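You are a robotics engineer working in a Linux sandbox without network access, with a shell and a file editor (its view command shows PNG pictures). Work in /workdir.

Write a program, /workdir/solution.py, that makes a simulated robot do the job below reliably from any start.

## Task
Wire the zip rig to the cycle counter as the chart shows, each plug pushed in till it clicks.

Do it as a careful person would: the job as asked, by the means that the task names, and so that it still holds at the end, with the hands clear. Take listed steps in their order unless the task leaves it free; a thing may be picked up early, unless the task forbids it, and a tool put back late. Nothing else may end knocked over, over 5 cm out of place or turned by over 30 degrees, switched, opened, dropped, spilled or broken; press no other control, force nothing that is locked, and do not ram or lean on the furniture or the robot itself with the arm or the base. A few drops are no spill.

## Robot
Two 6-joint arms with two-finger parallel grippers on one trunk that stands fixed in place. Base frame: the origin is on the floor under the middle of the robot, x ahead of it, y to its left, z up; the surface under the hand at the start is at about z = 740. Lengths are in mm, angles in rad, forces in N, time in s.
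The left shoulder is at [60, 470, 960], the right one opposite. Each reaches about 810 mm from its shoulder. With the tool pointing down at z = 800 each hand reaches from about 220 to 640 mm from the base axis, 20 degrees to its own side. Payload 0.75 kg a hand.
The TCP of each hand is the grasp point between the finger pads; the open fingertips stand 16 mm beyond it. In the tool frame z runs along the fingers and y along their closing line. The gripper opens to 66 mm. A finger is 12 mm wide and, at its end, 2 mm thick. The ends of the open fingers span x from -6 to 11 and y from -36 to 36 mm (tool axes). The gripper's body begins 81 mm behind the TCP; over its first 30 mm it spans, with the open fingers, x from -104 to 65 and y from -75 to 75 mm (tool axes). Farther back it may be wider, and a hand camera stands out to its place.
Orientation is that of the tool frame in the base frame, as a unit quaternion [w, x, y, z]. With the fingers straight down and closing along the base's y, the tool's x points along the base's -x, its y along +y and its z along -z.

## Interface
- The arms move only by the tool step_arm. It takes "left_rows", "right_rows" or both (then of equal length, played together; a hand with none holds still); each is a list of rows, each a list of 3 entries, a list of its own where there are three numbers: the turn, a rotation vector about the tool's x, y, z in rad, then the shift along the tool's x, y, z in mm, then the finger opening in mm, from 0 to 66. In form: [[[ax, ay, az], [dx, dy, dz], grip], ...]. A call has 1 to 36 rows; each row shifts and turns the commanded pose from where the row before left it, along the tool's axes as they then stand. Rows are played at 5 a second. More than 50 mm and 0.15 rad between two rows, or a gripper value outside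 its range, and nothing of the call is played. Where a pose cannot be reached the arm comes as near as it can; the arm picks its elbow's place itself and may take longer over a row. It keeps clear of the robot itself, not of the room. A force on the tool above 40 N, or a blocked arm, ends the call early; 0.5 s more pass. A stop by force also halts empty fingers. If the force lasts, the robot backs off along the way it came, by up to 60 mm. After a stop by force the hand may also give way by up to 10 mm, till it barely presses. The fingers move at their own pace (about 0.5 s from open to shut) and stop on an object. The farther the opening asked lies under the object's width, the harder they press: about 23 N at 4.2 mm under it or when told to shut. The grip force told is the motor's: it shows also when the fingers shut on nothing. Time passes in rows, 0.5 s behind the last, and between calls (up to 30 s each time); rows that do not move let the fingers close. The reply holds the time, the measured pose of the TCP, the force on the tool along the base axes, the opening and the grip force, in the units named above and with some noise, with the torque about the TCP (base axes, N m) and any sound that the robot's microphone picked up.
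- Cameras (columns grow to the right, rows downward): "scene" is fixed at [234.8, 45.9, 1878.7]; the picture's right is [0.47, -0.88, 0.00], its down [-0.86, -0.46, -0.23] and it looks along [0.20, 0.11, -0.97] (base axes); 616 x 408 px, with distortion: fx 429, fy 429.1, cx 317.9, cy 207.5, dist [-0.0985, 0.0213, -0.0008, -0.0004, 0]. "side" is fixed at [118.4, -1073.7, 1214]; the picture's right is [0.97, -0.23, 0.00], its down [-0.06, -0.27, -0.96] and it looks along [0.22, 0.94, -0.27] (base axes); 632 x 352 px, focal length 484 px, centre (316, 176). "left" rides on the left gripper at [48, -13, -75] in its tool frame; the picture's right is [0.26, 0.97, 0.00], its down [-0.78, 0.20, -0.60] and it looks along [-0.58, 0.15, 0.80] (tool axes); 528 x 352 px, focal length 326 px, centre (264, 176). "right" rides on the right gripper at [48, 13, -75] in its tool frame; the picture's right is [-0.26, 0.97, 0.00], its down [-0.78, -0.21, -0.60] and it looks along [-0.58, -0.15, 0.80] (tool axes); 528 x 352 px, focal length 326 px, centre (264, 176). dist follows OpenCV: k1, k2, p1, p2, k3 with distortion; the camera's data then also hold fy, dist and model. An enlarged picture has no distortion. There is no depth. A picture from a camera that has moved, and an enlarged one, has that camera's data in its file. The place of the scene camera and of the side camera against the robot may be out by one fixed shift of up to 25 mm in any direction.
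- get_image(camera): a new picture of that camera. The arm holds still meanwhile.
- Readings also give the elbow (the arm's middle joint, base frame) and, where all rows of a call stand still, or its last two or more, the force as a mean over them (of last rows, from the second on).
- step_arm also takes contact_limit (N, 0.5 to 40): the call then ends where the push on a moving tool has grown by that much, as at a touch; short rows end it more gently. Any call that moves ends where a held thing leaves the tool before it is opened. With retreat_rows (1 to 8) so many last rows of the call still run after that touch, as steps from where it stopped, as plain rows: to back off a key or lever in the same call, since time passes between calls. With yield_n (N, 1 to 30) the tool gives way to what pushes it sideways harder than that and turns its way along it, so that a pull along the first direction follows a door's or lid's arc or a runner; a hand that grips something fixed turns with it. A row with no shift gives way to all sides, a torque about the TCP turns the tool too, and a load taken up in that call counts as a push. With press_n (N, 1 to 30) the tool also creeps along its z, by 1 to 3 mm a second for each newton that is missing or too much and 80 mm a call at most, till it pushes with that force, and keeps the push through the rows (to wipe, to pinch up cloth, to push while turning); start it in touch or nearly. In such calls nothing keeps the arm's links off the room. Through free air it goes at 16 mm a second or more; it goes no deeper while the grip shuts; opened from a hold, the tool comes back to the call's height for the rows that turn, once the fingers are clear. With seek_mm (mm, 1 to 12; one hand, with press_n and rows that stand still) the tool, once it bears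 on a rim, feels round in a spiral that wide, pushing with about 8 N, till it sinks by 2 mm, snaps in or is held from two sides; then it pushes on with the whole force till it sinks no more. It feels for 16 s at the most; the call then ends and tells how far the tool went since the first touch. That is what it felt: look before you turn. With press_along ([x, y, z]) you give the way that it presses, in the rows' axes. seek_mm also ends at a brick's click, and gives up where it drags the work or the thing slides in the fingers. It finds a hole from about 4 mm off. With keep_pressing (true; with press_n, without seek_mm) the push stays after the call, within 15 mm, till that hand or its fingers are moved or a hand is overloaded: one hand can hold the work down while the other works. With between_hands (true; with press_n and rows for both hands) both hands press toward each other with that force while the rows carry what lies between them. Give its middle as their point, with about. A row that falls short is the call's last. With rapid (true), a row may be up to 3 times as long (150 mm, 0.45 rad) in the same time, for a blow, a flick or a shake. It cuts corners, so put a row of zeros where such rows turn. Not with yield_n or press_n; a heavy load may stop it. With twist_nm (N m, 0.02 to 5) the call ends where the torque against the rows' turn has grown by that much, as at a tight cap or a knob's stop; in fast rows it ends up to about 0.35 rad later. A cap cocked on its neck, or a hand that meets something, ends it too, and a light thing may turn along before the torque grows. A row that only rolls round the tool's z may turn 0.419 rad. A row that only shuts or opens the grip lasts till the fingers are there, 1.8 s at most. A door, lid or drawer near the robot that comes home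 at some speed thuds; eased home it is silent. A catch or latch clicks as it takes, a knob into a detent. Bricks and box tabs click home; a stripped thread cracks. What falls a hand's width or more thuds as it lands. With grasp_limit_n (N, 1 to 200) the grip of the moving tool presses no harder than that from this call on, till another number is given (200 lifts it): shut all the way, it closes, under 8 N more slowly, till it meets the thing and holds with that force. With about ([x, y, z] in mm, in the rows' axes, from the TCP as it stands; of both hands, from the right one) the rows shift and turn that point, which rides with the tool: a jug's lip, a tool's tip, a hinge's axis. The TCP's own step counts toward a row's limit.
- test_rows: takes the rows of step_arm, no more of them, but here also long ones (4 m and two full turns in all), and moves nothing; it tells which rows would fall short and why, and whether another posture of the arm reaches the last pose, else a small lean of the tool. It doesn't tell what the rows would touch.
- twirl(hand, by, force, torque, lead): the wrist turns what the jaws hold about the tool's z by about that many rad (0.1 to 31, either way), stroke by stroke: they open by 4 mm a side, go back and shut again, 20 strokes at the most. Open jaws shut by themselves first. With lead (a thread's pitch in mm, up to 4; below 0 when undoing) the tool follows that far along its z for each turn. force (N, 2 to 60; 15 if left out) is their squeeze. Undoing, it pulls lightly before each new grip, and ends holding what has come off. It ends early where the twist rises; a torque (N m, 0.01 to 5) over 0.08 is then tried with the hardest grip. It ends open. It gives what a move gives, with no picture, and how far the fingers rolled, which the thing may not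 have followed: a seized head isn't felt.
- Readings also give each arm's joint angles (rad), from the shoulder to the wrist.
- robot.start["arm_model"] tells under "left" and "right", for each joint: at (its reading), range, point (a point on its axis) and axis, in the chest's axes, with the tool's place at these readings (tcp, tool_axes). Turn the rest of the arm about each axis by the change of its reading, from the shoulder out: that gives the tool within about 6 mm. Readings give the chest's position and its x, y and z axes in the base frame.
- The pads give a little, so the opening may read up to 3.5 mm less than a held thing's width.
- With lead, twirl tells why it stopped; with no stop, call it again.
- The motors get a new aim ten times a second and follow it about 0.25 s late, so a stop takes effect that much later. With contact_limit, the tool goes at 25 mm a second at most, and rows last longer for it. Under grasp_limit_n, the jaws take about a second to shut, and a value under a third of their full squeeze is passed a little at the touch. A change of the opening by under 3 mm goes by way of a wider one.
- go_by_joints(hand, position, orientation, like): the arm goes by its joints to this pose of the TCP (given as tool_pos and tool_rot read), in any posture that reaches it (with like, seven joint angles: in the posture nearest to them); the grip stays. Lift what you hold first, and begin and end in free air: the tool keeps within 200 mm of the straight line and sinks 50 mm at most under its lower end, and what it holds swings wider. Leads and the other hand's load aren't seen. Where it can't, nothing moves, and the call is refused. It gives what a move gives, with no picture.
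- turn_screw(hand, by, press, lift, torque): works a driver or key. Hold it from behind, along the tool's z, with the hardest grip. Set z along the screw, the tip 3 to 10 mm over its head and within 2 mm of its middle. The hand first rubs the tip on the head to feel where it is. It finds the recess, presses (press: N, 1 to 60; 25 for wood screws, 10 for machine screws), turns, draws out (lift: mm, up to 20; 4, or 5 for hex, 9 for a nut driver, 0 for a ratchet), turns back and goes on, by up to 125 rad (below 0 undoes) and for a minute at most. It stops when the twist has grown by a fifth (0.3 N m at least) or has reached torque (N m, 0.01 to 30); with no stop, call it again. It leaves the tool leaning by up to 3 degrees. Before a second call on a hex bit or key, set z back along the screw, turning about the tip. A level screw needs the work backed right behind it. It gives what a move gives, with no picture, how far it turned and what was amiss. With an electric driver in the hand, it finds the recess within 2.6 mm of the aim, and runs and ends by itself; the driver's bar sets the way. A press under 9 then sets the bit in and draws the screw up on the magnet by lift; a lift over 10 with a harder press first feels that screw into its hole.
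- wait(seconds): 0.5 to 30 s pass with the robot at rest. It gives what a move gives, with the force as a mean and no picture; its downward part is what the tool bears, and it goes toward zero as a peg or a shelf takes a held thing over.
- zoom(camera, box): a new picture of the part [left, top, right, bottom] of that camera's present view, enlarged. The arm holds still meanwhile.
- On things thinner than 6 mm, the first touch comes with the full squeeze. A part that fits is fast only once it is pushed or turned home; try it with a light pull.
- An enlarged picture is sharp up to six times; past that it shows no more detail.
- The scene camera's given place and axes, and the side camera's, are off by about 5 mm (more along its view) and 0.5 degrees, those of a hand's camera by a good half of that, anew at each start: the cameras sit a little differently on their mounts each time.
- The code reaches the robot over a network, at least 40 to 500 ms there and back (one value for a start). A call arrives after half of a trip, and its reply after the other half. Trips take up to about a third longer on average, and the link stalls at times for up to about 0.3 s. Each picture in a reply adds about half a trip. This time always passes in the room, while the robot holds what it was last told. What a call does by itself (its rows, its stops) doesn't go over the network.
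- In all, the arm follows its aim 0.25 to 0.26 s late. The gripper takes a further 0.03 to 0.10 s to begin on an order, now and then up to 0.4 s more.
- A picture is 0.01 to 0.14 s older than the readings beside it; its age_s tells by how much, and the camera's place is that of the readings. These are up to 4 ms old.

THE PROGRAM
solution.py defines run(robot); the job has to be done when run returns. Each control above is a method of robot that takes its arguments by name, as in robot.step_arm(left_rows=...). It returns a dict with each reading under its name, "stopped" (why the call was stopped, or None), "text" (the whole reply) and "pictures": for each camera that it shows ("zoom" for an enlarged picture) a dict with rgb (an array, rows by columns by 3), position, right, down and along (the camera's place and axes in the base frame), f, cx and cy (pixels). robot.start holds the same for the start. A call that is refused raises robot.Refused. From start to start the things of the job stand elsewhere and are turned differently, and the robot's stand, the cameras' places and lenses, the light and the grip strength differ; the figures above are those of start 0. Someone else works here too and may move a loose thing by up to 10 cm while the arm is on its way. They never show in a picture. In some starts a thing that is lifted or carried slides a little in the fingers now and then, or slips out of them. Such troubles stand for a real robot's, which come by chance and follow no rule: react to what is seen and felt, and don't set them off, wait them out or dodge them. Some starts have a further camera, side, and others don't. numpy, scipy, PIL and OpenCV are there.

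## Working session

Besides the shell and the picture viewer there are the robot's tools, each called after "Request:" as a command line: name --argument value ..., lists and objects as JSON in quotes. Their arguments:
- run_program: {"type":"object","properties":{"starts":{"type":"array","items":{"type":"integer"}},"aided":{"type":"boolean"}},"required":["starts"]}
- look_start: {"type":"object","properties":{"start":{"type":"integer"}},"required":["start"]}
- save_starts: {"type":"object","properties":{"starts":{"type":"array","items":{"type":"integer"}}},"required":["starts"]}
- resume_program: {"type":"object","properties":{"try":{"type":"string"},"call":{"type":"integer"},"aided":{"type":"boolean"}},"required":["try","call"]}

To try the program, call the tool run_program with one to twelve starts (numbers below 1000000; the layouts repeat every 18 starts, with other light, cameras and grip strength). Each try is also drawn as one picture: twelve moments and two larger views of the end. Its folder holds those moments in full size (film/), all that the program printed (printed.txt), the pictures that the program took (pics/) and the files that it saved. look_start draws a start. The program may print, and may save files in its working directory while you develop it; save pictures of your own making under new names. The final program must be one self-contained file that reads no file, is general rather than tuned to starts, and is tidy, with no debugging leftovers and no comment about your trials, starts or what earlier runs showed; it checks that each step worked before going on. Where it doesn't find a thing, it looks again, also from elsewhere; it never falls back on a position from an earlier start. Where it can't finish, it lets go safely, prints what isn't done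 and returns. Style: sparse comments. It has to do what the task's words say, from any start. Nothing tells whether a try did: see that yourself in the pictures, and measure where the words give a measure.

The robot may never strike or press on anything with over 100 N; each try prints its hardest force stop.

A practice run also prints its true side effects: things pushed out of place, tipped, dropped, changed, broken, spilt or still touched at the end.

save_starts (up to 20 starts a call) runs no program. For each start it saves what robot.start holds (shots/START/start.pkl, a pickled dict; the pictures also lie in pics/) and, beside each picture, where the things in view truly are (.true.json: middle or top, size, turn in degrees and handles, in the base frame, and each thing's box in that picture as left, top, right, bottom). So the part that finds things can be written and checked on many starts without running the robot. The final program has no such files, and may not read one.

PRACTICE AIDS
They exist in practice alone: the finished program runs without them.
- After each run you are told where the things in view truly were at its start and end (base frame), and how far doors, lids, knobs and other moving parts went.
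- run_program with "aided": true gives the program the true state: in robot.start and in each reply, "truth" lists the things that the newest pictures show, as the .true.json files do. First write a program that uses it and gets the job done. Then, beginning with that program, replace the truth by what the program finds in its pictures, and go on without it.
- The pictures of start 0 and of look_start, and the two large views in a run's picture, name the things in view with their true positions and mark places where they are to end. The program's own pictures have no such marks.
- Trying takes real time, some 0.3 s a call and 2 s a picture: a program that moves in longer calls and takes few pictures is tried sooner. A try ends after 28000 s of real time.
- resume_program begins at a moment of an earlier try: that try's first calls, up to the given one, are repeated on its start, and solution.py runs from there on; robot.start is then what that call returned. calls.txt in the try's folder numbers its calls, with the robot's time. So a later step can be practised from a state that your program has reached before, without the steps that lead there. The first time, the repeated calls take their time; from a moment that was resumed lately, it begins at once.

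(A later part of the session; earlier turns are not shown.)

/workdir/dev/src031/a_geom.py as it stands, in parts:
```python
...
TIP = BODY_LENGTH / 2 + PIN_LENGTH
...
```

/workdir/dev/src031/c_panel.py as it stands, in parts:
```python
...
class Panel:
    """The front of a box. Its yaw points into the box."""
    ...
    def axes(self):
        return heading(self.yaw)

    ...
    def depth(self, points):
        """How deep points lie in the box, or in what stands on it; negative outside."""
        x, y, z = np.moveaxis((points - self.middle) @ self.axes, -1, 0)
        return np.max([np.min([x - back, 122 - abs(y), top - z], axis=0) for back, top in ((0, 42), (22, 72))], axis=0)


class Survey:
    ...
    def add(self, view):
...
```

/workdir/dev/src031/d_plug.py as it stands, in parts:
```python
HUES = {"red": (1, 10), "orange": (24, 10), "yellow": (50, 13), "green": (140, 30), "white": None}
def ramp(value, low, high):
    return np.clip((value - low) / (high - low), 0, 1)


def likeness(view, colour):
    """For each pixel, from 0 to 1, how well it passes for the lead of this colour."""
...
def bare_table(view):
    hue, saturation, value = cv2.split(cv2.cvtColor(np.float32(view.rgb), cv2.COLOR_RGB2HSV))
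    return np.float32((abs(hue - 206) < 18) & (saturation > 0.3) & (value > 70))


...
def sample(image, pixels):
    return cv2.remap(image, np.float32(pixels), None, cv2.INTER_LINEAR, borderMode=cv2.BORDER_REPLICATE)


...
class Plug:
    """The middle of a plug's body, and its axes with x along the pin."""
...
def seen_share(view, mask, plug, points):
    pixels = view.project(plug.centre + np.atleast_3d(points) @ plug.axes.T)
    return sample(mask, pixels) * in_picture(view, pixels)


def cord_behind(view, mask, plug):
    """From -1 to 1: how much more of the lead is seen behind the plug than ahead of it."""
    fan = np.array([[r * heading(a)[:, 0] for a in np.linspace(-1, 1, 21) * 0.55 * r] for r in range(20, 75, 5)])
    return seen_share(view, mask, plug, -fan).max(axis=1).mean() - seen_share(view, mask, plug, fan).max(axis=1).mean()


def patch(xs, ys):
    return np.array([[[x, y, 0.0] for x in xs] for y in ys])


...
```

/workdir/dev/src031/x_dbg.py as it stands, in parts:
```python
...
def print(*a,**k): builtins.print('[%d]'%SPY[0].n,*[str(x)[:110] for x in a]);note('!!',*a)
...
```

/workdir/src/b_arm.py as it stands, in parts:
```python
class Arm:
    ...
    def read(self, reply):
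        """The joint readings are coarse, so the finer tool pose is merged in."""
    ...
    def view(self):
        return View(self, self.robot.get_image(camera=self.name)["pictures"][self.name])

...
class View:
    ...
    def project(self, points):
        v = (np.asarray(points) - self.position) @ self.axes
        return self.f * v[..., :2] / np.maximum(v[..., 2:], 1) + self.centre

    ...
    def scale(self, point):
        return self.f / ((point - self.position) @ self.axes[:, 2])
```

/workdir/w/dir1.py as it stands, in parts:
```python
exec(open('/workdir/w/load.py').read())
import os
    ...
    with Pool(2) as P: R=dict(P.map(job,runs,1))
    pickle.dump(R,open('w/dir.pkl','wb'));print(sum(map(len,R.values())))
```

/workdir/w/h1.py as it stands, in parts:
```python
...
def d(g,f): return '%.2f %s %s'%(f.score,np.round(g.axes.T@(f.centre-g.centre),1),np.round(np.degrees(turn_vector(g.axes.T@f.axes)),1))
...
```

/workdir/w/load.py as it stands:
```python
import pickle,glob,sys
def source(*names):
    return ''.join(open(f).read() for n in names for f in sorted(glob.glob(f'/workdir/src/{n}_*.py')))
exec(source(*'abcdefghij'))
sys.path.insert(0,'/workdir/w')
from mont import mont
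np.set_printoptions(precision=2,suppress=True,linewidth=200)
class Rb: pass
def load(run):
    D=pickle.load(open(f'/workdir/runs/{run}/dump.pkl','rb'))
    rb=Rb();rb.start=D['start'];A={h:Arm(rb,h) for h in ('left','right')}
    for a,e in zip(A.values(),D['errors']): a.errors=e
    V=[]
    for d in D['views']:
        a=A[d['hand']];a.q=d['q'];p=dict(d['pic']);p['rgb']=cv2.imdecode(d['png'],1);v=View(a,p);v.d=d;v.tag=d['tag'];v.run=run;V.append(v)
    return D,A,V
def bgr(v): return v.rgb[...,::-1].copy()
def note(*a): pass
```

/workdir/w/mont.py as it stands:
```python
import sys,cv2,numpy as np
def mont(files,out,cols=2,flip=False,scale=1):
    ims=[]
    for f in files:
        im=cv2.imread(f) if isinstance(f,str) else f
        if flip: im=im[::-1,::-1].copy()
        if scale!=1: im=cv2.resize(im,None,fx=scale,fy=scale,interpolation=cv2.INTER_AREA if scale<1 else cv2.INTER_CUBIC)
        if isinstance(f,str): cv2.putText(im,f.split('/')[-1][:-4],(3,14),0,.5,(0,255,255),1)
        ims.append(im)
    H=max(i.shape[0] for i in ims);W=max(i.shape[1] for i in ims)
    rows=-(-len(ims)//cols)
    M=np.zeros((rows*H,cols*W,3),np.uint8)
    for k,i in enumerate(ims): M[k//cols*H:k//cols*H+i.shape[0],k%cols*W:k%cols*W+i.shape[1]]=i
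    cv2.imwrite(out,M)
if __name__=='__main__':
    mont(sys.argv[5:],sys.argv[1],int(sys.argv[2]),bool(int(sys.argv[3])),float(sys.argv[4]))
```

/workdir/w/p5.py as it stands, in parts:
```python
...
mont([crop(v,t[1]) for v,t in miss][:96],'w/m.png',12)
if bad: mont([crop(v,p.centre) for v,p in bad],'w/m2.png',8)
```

```bash
cd /workdir; cat > w/dir2.py <<'EOF'
exec(open('/workdir/w/load.py').read())
R=pickle.load(open('w/dir.pkl','rb'))
def like(view,plug,xs,ys=(-2,0,2)):
    rgb=np.float32(view.rgb)
    col=lambda xs,ys: sample(rgb,view.project(plug.centre+patch(xs,ys)@plug.axes.T))
    body=np.median(col(range(-8,9,2),(-2,0,2)),axis=(0,1))
    return ramp(np.linalg.norm(col(xs,ys)-body,axis=2)/np.linalg.norm(body),0.4,0.2).mean()
rows=[]
for run,out in R.items():
    D,A,V=load(run);panels=[Panel(*p) for p in D['panels']];last=None
    for i,c,fits in out:
        v=V[i]
        if last!=(i,c):
            mask,bare,lit=likeness(v,c),bare_table(v),np.float32(v.rgb.max(axis=2)>55)
            bridged = cv2.morphologyEx(mask, cv2.MORPH_CLOSE, cv2.getStructuringElement(cv2.MORPH_ELLIPSE, (9, 9)))
            m2=np.maximum(mask, bridged * (1 - bare));op=cv2.morphologyEx(m2,cv2.MORPH_OPEN,np.ones((3,3)));last=(i,c)
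        fs=[Plug(c,*f) for f in fits]
        T=[t for t in v.d['truth'] if t[0]==c and np.linalg.norm(t[1]-fs[0].centre)<28]
        feats=[]
        for f in fs:
            lab=-1 if not T else 2 if T[0][1][2]>765 else 1 if np.cos(np.radians(T[0][2]-f.yaw))>0.9 else 0 if np.cos(np.radians(T[0][2]-f.yaw))<-0.9 else 3
            filled = seen_share(v, m2, f, patch(range(-22, 12, 2), (-2, 0, 2))).mean()
            flanked = seen_share(v, bare, f, patch(range(-24, 30, 2), (-17, -13, 13, 17))).mean()
            in_box = max(panel.depth(f.centre + TIP * f.axes[:, 0]) for panel in panels) > 8
            l=seen_share(v, lit, f, patch(range(-60, 61, 4), (0,))).mean()
            feats.append([lab,f.score,cord_behind(v,m2,f),cord_behind(v,op,f),like(v,f,range(-24,-16)),like(v,f,range(17,25)),like(v,f,range(20,32)),filled,flanked,in_box,l])
        rows.append((run,v.d['n'],i,c,np.array(feats,float),fits))
pickle.dump(rows,open('w/dir2.pkl','wb'))
EOF
time python3 w/dir2.py
cat > w/dir3.py <<'EOF'
import pickle,numpy as np
np.set_printoptions(precision=2,suppress=True,linewidth=200)
rows=pickle.load(open('w/dir2.pkl','rb'))
for c in ('white','red','yellow','green','orange'):
    P=[]
    for r in rows:
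        f=r[4]
        if r[3]==c and sorted(f[:,0])==[0,1] and f[:,1].max()>0.6: P.append(f[np.argsort(-f[:,0])])
    P=np.array(P);print(c,len(P))
    for name,g in (('score',lambda f:f[:,1]),('cord',lambda f:f[:,2]),('cordop',lambda f:f[:,3]),('boot',lambda f:f[:,4]),('pin1',lambda f:f[:,5]),('pin2',lambda f:f[:,6]),('b-p',lambda f:f[:,4]-f[:,5]),('old',lambda f:f[:,1]+.5*f[:,2]),('new',lambda f:f[:,1]+.5*f[:,3]+.5*(f[:,4]-f[:,5]))):
        a,b=g(P[:,0]),g(P[:,1]);print('  %-7s right'%name,np.percentile(a,[0,1,5,50,95,99]),'wrong',np.percentile(b,[1,5,50,95,99,100]),'diff',np.percentile(a-b,[0,1,5,50]),(a<=b).sum())
EOF
python3 w/dir3.py
```

```text
white 376
  score   right [0.46 0.56 0.69 0.99 1.   1.  ] wrong [0.56 0.64 0.89 0.99 1.   1.  ] diff [-0.18 -0.14 -0.03  0.08] 41
  cord    right [-0.94 -0.68 -0.32  0.5   0.73  1.  ] wrong [-1.   -0.73 -0.49  0.35  0.7   0.96] diff [-1.89 -1.35 -0.66  0.99] 49
  cordop  right [-0.84 -0.66 -0.29  0.55  0.83  1.  ] wrong [-1.   -0.83 -0.55  0.33  0.68  0.84] diff [-1.68 -1.32 -0.63  1.09] 45
  boot    right [0.   0.   0.53 1.   1.   1.  ] wrong [0.   0.   0.21 0.58 1.   1.  ] diff [-0.85 -0.29 -0.    0.77] 23
  pin1    right [0.   0.   0.   0.19 0.58 1.  ] wrong [0.   0.38 1.   1.   1.   1.  ] diff [-1.   -1.   -1.   -0.78] 353
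  pin2    right [0.   0.   0.   0.13 0.54 0.82] wrong [0.   0.13 0.8  0.91 1.   1.  ] diff [-0.94 -0.9  -0.85 -0.66] 344
  b-p     right [-0.85 -0.3  -0.    0.78  1.    1.  ] wrong [-1.   -1.   -0.77  0.08  0.78  1.  ] diff [-1.72 -0.74 -0.04  1.55] 22
  old     right [0.34 0.43 0.63 1.23 1.33 1.37] wrong [0.11 0.43 0.66 1.01 1.18 1.32] diff [-0.87 -0.68 -0.31  0.57] 43
  new     right [0.23 0.38 0.76 1.65 1.85 1.91] wrong [-0.39 -0.05  0.23  0.9   1.12  1.58] diff [-1.21 -0.67 -0.16  1.4 ] 26
red 364
  score   right [0.6  0.61 0.65 0.97 1.   1.  ] wrong [0.4  0.52 0.76 0.82 0.96 1.  ] diff [-0.08 -0.02  0.04  0.2 ] 11
  cord    right [-0.22 -0.09  0.    0.66  0.94  0.98] wrong [-0.99 -0.94 -0.66 -0.01  0.09  0.22] diff [-0.44 -0.18  0.01  1.31] 17
  cordop  right [-0.15 -0.08  0.    0.18  0.86  0.95] wrong [-0.98 -0.79 -0.18  0.    0.09  0.16] diff [-0.31 -0.17  0.    0.35] 21
  boot    right [0.   0.   0.18 0.92 1.   1.  ] wrong [0.   0.   0.   0.36 0.66 1.  ] diff [-0.52 -0.01  0.14  0.89] 14
  pin1    right [0.   0.   0.   0.   0.28 1.  ] wrong [0.   0.17 0.86 0.99 1.   1.  ] diff [-1.   -0.99 -0.99 -0.84] 356
  pin2    right [0.   0.   0.   0.   0.01 0.74] wrong [0.   0.   0.59 0.76 0.8  0.99] diff [-0.91 -0.8  -0.76 -0.59] 358
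  b-p     right [-0.57 -0.02  0.07  0.89  1.    1.  ] wrong [-0.99 -0.99 -0.84 -0.11  0.26  0.73] diff [-1.08 -0.16  0.24  1.73] 15
  old     right [0.55 0.63 0.76 1.27 1.46 1.48] wrong [0.07 0.22 0.43 0.71 0.81 1.  ] diff [-0.17 -0.02  0.09  0.87] 8
  new     right [0.27 0.62 0.89 1.48 1.76 1.92] wrong [-0.19 -0.09  0.22  0.63  0.92  1.  ] diff [-0.71 -0.01  0.2   1.28] 7
yellow 481
  score   right [0.64 0.7  0.9  1.   1.   1.  ] wrong [0.54 0.71 0.79 0.89 0.98 1.  ] diff [-0.04  0.    0.09  0.21] 7
  cord    right [-0.18 -0.01  0.36  0.96  1.    1.  ] wrong [-1.   -1.   -0.95 -0.36  0.02  0.18] diff [-0.36 -0.02  0.73  1.9 ] 11
  cordop  right [-0.18 -0.    0.27  0.94  1.    1.  ] wrong [-1.   -1.   -0.93 -0.27  0.02  0.18] diff [-0.36 -0.01  0.55  1.88] 11
  boot    right [0.   0.56 0.82 0.98 1.   1.  ] wrong [0.   0.   0.   0.46 1.   1.  ] diff [-0.27 -0.06  0.23  0.95] 21
  pin1    right [0.   0.   0.   0.   0.42 1.  ] wrong [0.01 0.73 0.96 1.   1.   1.  ] diff [-1.   -1.   -1.   -0.94] 459
  pin2    right [0.   0.   0.   0.   0.05 1.  ] wrong [0.   0.47 0.72 0.8  0.96 1.  ] diff [-1.   -0.95 -0.8  -0.71] 461
  b-p     right [-0.27 -0.06  0.34  0.96  1.    1.  ] wrong [-1.   -1.   -0.94  0.    0.22  0.74] diff [-0.57 -0.16  0.24  1.89] 19
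  old     right [0.61 0.69 1.11 1.47 1.5  1.5 ] wrong [0.19 0.26 0.33 0.6  0.74 0.81] diff [-0.07  0.03  0.54  1.14] 4
  new     right [0.54 0.8  1.48 1.92 1.99 2.  ] wrong [-0.25 -0.21 -0.12  0.47  0.74  0.91] diff [-0.35 -0.    1.    2.04] 5
green 433
  score   right [0.46 0.7  0.88 1.   1.   1.  ] wrong [0.51 0.67 0.79 0.86 0.94 1.  ] diff [-0.2  0.   0.1  0.2] 5
  cord    right [-0.03  0.    0.22  0.91  1.    1.  ] wrong [-1.   -1.   -0.92 -0.21  0.    0.02] diff [-0.05  0.    0.43  1.81] 5
  cordop  right [-0.03  0.    0.18  0.69  1.    1.  ] wrong [-1.   -1.   -0.67 -0.18  0.    0.02] diff [-0.05  0.    0.36  1.37] 8
  boot    right [0.   0.01 0.65 0.99 1.   1.  ] wrong [0.   0.   0.15 0.47 0.9  1.  ] diff [-0.44 -0.16  0.2   0.81] 13
  pin1    right [0.   0.   0.   0.15 0.46 0.7 ] wrong [0.   0.62 0.98 1.   1.   1.  ] diff [-1.   -1.   -0.97 -0.8 ] 420
  pin2    right [0.   0.   0.   0.09 0.4  0.58] wrong [0.   0.41 0.82 0.92 0.94 1.  ] diff [-1.   -0.9  -0.88 -0.72] 412
  b-p     right [-0.45 -0.17  0.23  0.82  0.98  1.  ] wrong [-1.   -0.95 -0.8  -0.2   0.29  0.77] diff [-0.87 -0.35  0.42  1.61] 12
  old     right [0.61 0.75 1.09 1.44 1.5  1.5 ] wrong [0.1  0.23 0.34 0.67 0.8  0.92] diff [-0.08  0.06  0.4   1.11] 1
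  new     right [0.52 0.62 1.27 1.7  1.9  1.96] wrong [-0.28 -0.17  0.09  0.52  0.74  1.13] diff [-0.52 -0.08  0.76  1.62] 6
orange 333
  score   right [0.58 0.62 0.75 1.   1.   1.  ] wrong [0.63 0.72 0.79 0.85 0.92 1.  ] diff [-0.22 -0.16 -0.    0.2 ] 20
  cord    right [-1.   -0.78  0.    0.81  1.    1.  ] wrong [-1.   -1.   -0.78  0.    0.76  0.95] diff [-1.86 -1.59  0.    1.62] 20
  cordop  right [-0.9  -0.23  0.    0.26  0.98  1.  ] wrong [-1.   -0.99 -0.25  0.    0.23  0.95] diff [-1.85 -0.47  0.    0.5 ] 20
  boot    right [0.   0.   0.   0.99 1.   1.  ] wrong [0.   0.   0.   0.31 1.   1.  ] diff [-1.   -0.76  0.    0.98] 24
  pin1    right [0.   0.   0.   0.   0.27 0.99] wrong [0.   0.02 0.97 1.   1.   1.  ] diff [-1.   -1.   -1.   -0.97] 320
  pin2    right [0.   0.   0.   0.   0.   0.72] wrong [0.   0.   0.71 0.82 0.85 1.  ] diff [-1.   -0.85 -0.82 -0.71] 321
  b-p     right [-1.   -0.75  0.    0.99  1.    1.  ] wrong [-1.   -1.   -0.96  0.    0.78  1.  ] diff [-2.   -1.51  0.    1.95] 21
  old     right [0.16 0.39 0.71 1.4  1.5  1.5 ] wrong [0.27 0.28 0.41 0.76 1.29 1.35] diff [-1.15 -0.93 -0.    1.01] 18
  new     right [-0.21  0.11  0.71  1.61  1.98  2.  ] wrong [-0.21 -0.18  0.18  0.76  1.4   1.84] diff [-2.05 -1.33  0.    1.43] 17
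real	1m5.833s
user	1m6.279s
sys	0m0.960s
```

```bash
cd /workdir; cat > w/dir4.py <<'EOF'
exec(open('/workdir/w/load.py').read())
from collections import Counter
rows=pickle.load(open('w/dir2.pkl','rb'))
def ev(key,ok,least=0.6):
    C=Counter();bad=[];good=set()
    for k,r in enumerate(rows):
        f=r[4];i=int(np.argmax([key(x) for x in f]));b=f[i]
        if b[1]*b[10]>least and b[7]>0.7 and b[8]>0.4 and not b[9] and ok(b,least):
            C[r[3],int(b[0])]+=1
            if b[0] in(0,-1,3): bad.append((k,i))
            if b[0]==1: good.add(k)
    print({c:[C[c,l] for l in (1,0,3,-1,2)] for c in HUES});return bad,good
rules={'old':(lambda x:x[1]+.5*x[2],lambda b,l:b[2]>l-.5),
'A':(lambda x:x[1]+.5*x[2]+.5*(x[4]-x[5]),lambda b,l:b[2]+b[4]-b[5]>l-.2),
'B':(lambda x:x[1]+.3*x[2]+.5*(x[4]-x[5]),lambda b,l:.5*b[2]+b[4]-b[5]>l-.1),
'C':(lambda x:x[1]+.3*x[2]+.5*(x[4]-x[5]),lambda b,l:.5*b[2]+b[4]-b[5]>l),
'D':(lambda x:x[1]+.3*x[2]+.5*(x[4]-x[5]),lambda b,l:.5*b[2]+b[4]-b[5]>l+.1),
'E':(lambda x:x[1]+.25*x[2]+.5*(x[4]-x[5]),lambda b,l:b[4]-b[5]>l-.2),
}
O={}
for least in(0.6,0.45):
  for n,r in rules.items(): print(least,n,end=' ');O[least,n]=ev(*r,least)
def show(L,name):
    ims=[];cache={}
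    for k,i in L[:30]:
        run,n,vi,c,f,fits=rows[k]
        if run not in cache: cache={run:load(run)[2]}
        v=cache[run][vi];p=Plug(c,*fits[i]);w=int(60*v.scale(p.centre));cc=v.project(p.centre)
        im=cv2.resize(cv2.getRectSubPix(bgr(v),(2*w,w*4//3),tuple(map(float,cc))),(360,240),interpolation=cv2.INTER_CUBIC)
        t=(v.project(p.centre+45*p.axes[:,0])-cc)*180/w+[180,120];cv2.circle(im,tuple(map(int,t)),4,(255,0,255),-1)
        cv2.putText(im,'%s %d %s L%d'%(run[:3]+run[9:],n,c,f[i,0]),(3,14),0,.5,(0,255,255),1);cv2.putText(im,'s%.2f c%.2f b%.2f p%.2f'%tuple(f[i,[1,2,4,5]]),(3,230),0,.5,(0,255,255),1);ims.append(im)
    mont(ims,name,5)
show(O[0.45,'C'][0],'w/m.png');show([(k,int(np.argmax(rows[k][4][:,0]==1))) for k in sorted(O[0.6,'old'][1]-O[0.6,'C'][1])],'w/m2.png')
EOF
python3 w/dir4.py
```

```text
0.6 old {'red': [294, 0, 0, 0, 0], 'orange': [292, 5, 1, 1, 0], 'yellow': [434, 0, 0, 0, 0], 'green': [399, 0, 2, 0, 0], 'white': [290, 18, 2, 6, 0]}
0.6 A {'red': [302, 0, 0, 0, 0], 'orange': [292, 5, 1, 1, 0], 'yellow': [435, 0, 0, 0, 0], 'green': [399, 0, 2, 0, 0], 'white': [317, 5, 2, 3, 0]}
0.6 B {'red': [301, 0, 0, 0, 0], 'orange': [291, 4, 1, 1, 0], 'yellow': [435, 0, 0, 0, 0], 'green': [390, 0, 2, 0, 0], 'white': [316, 3, 2, 2, 0]}
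0.6 C {'red': [295, 0, 0, 0, 0], 'orange': [291, 4, 1, 1, 0], 'yellow': [435, 0, 0, 0, 0], 'green': [388, 0, 2, 0, 0], 'white': [302, 3, 2, 1, 0]}
0.6 D {'red': [292, 0, 0, 0, 0], 'orange': [291, 4, 1, 1, 0], 'yellow': [434, 0, 0, 0, 0], 'green': [382, 0, 2, 0, 0], 'white': [283, 3, 2, 1, 0]}
0.6 E {'red': [298, 0, 0, 0, 0], 'orange': [291, 4, 1, 1, 0], 'yellow': [435, 0, 0, 0, 0], 'green': [373, 0, 2, 0, 0], 'white': [324, 3, 2, 2, 0]}
0.45 old {'red': [332, 2, 0, 0, 0], 'orange': [301, 8, 1, 4, 0], 'yellow': [444, 0, 0, 0, 0], 'green': [406, 0, 2, 0, 0], 'white': [323, 42, 2, 71, 0]}
0.45 A {'red': [333, 1, 0, 0, 0], 'orange': [298, 7, 1, 2, 0], 'yellow': [444, 0, 0, 0, 0], 'green': [406, 0, 2, 0, 0], 'white': [337, 16, 2, 30, 0]}
0.45 B {'red': [330, 1, 0, 0, 0], 'orange': [298, 6, 1, 2, 0], 'yellow': [444, 0, 0, 0, 0], 'green': [401, 0, 2, 0, 0], 'white': [335, 8, 2, 17, 0]}
0.45 C {'red': [327, 0, 0, 0, 0], 'orange': [297, 6, 1, 2, 0], 'yellow': [443, 0, 0, 0, 0], 'green': [396, 0, 2, 0, 0], 'white': [331, 6, 2, 10, 0]}
0.45 D {'red': [323, 0, 0, 0, 0], 'orange': [296, 5, 1, 2, 0], 'yellow': [441, 0, 0, 0, 0], 'green': [393, 0, 2, 0, 0], 'white': [320, 5, 2, 7, 0]}
0.45 E {'red': [328, 1, 0, 0, 0], 'orange': [298, 6, 1, 2, 0], 'yellow': [442, 0, 0, 0, 0], 'green': [392, 0, 2, 0, 0], 'white': [344, 6, 2, 18, 0]}
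```

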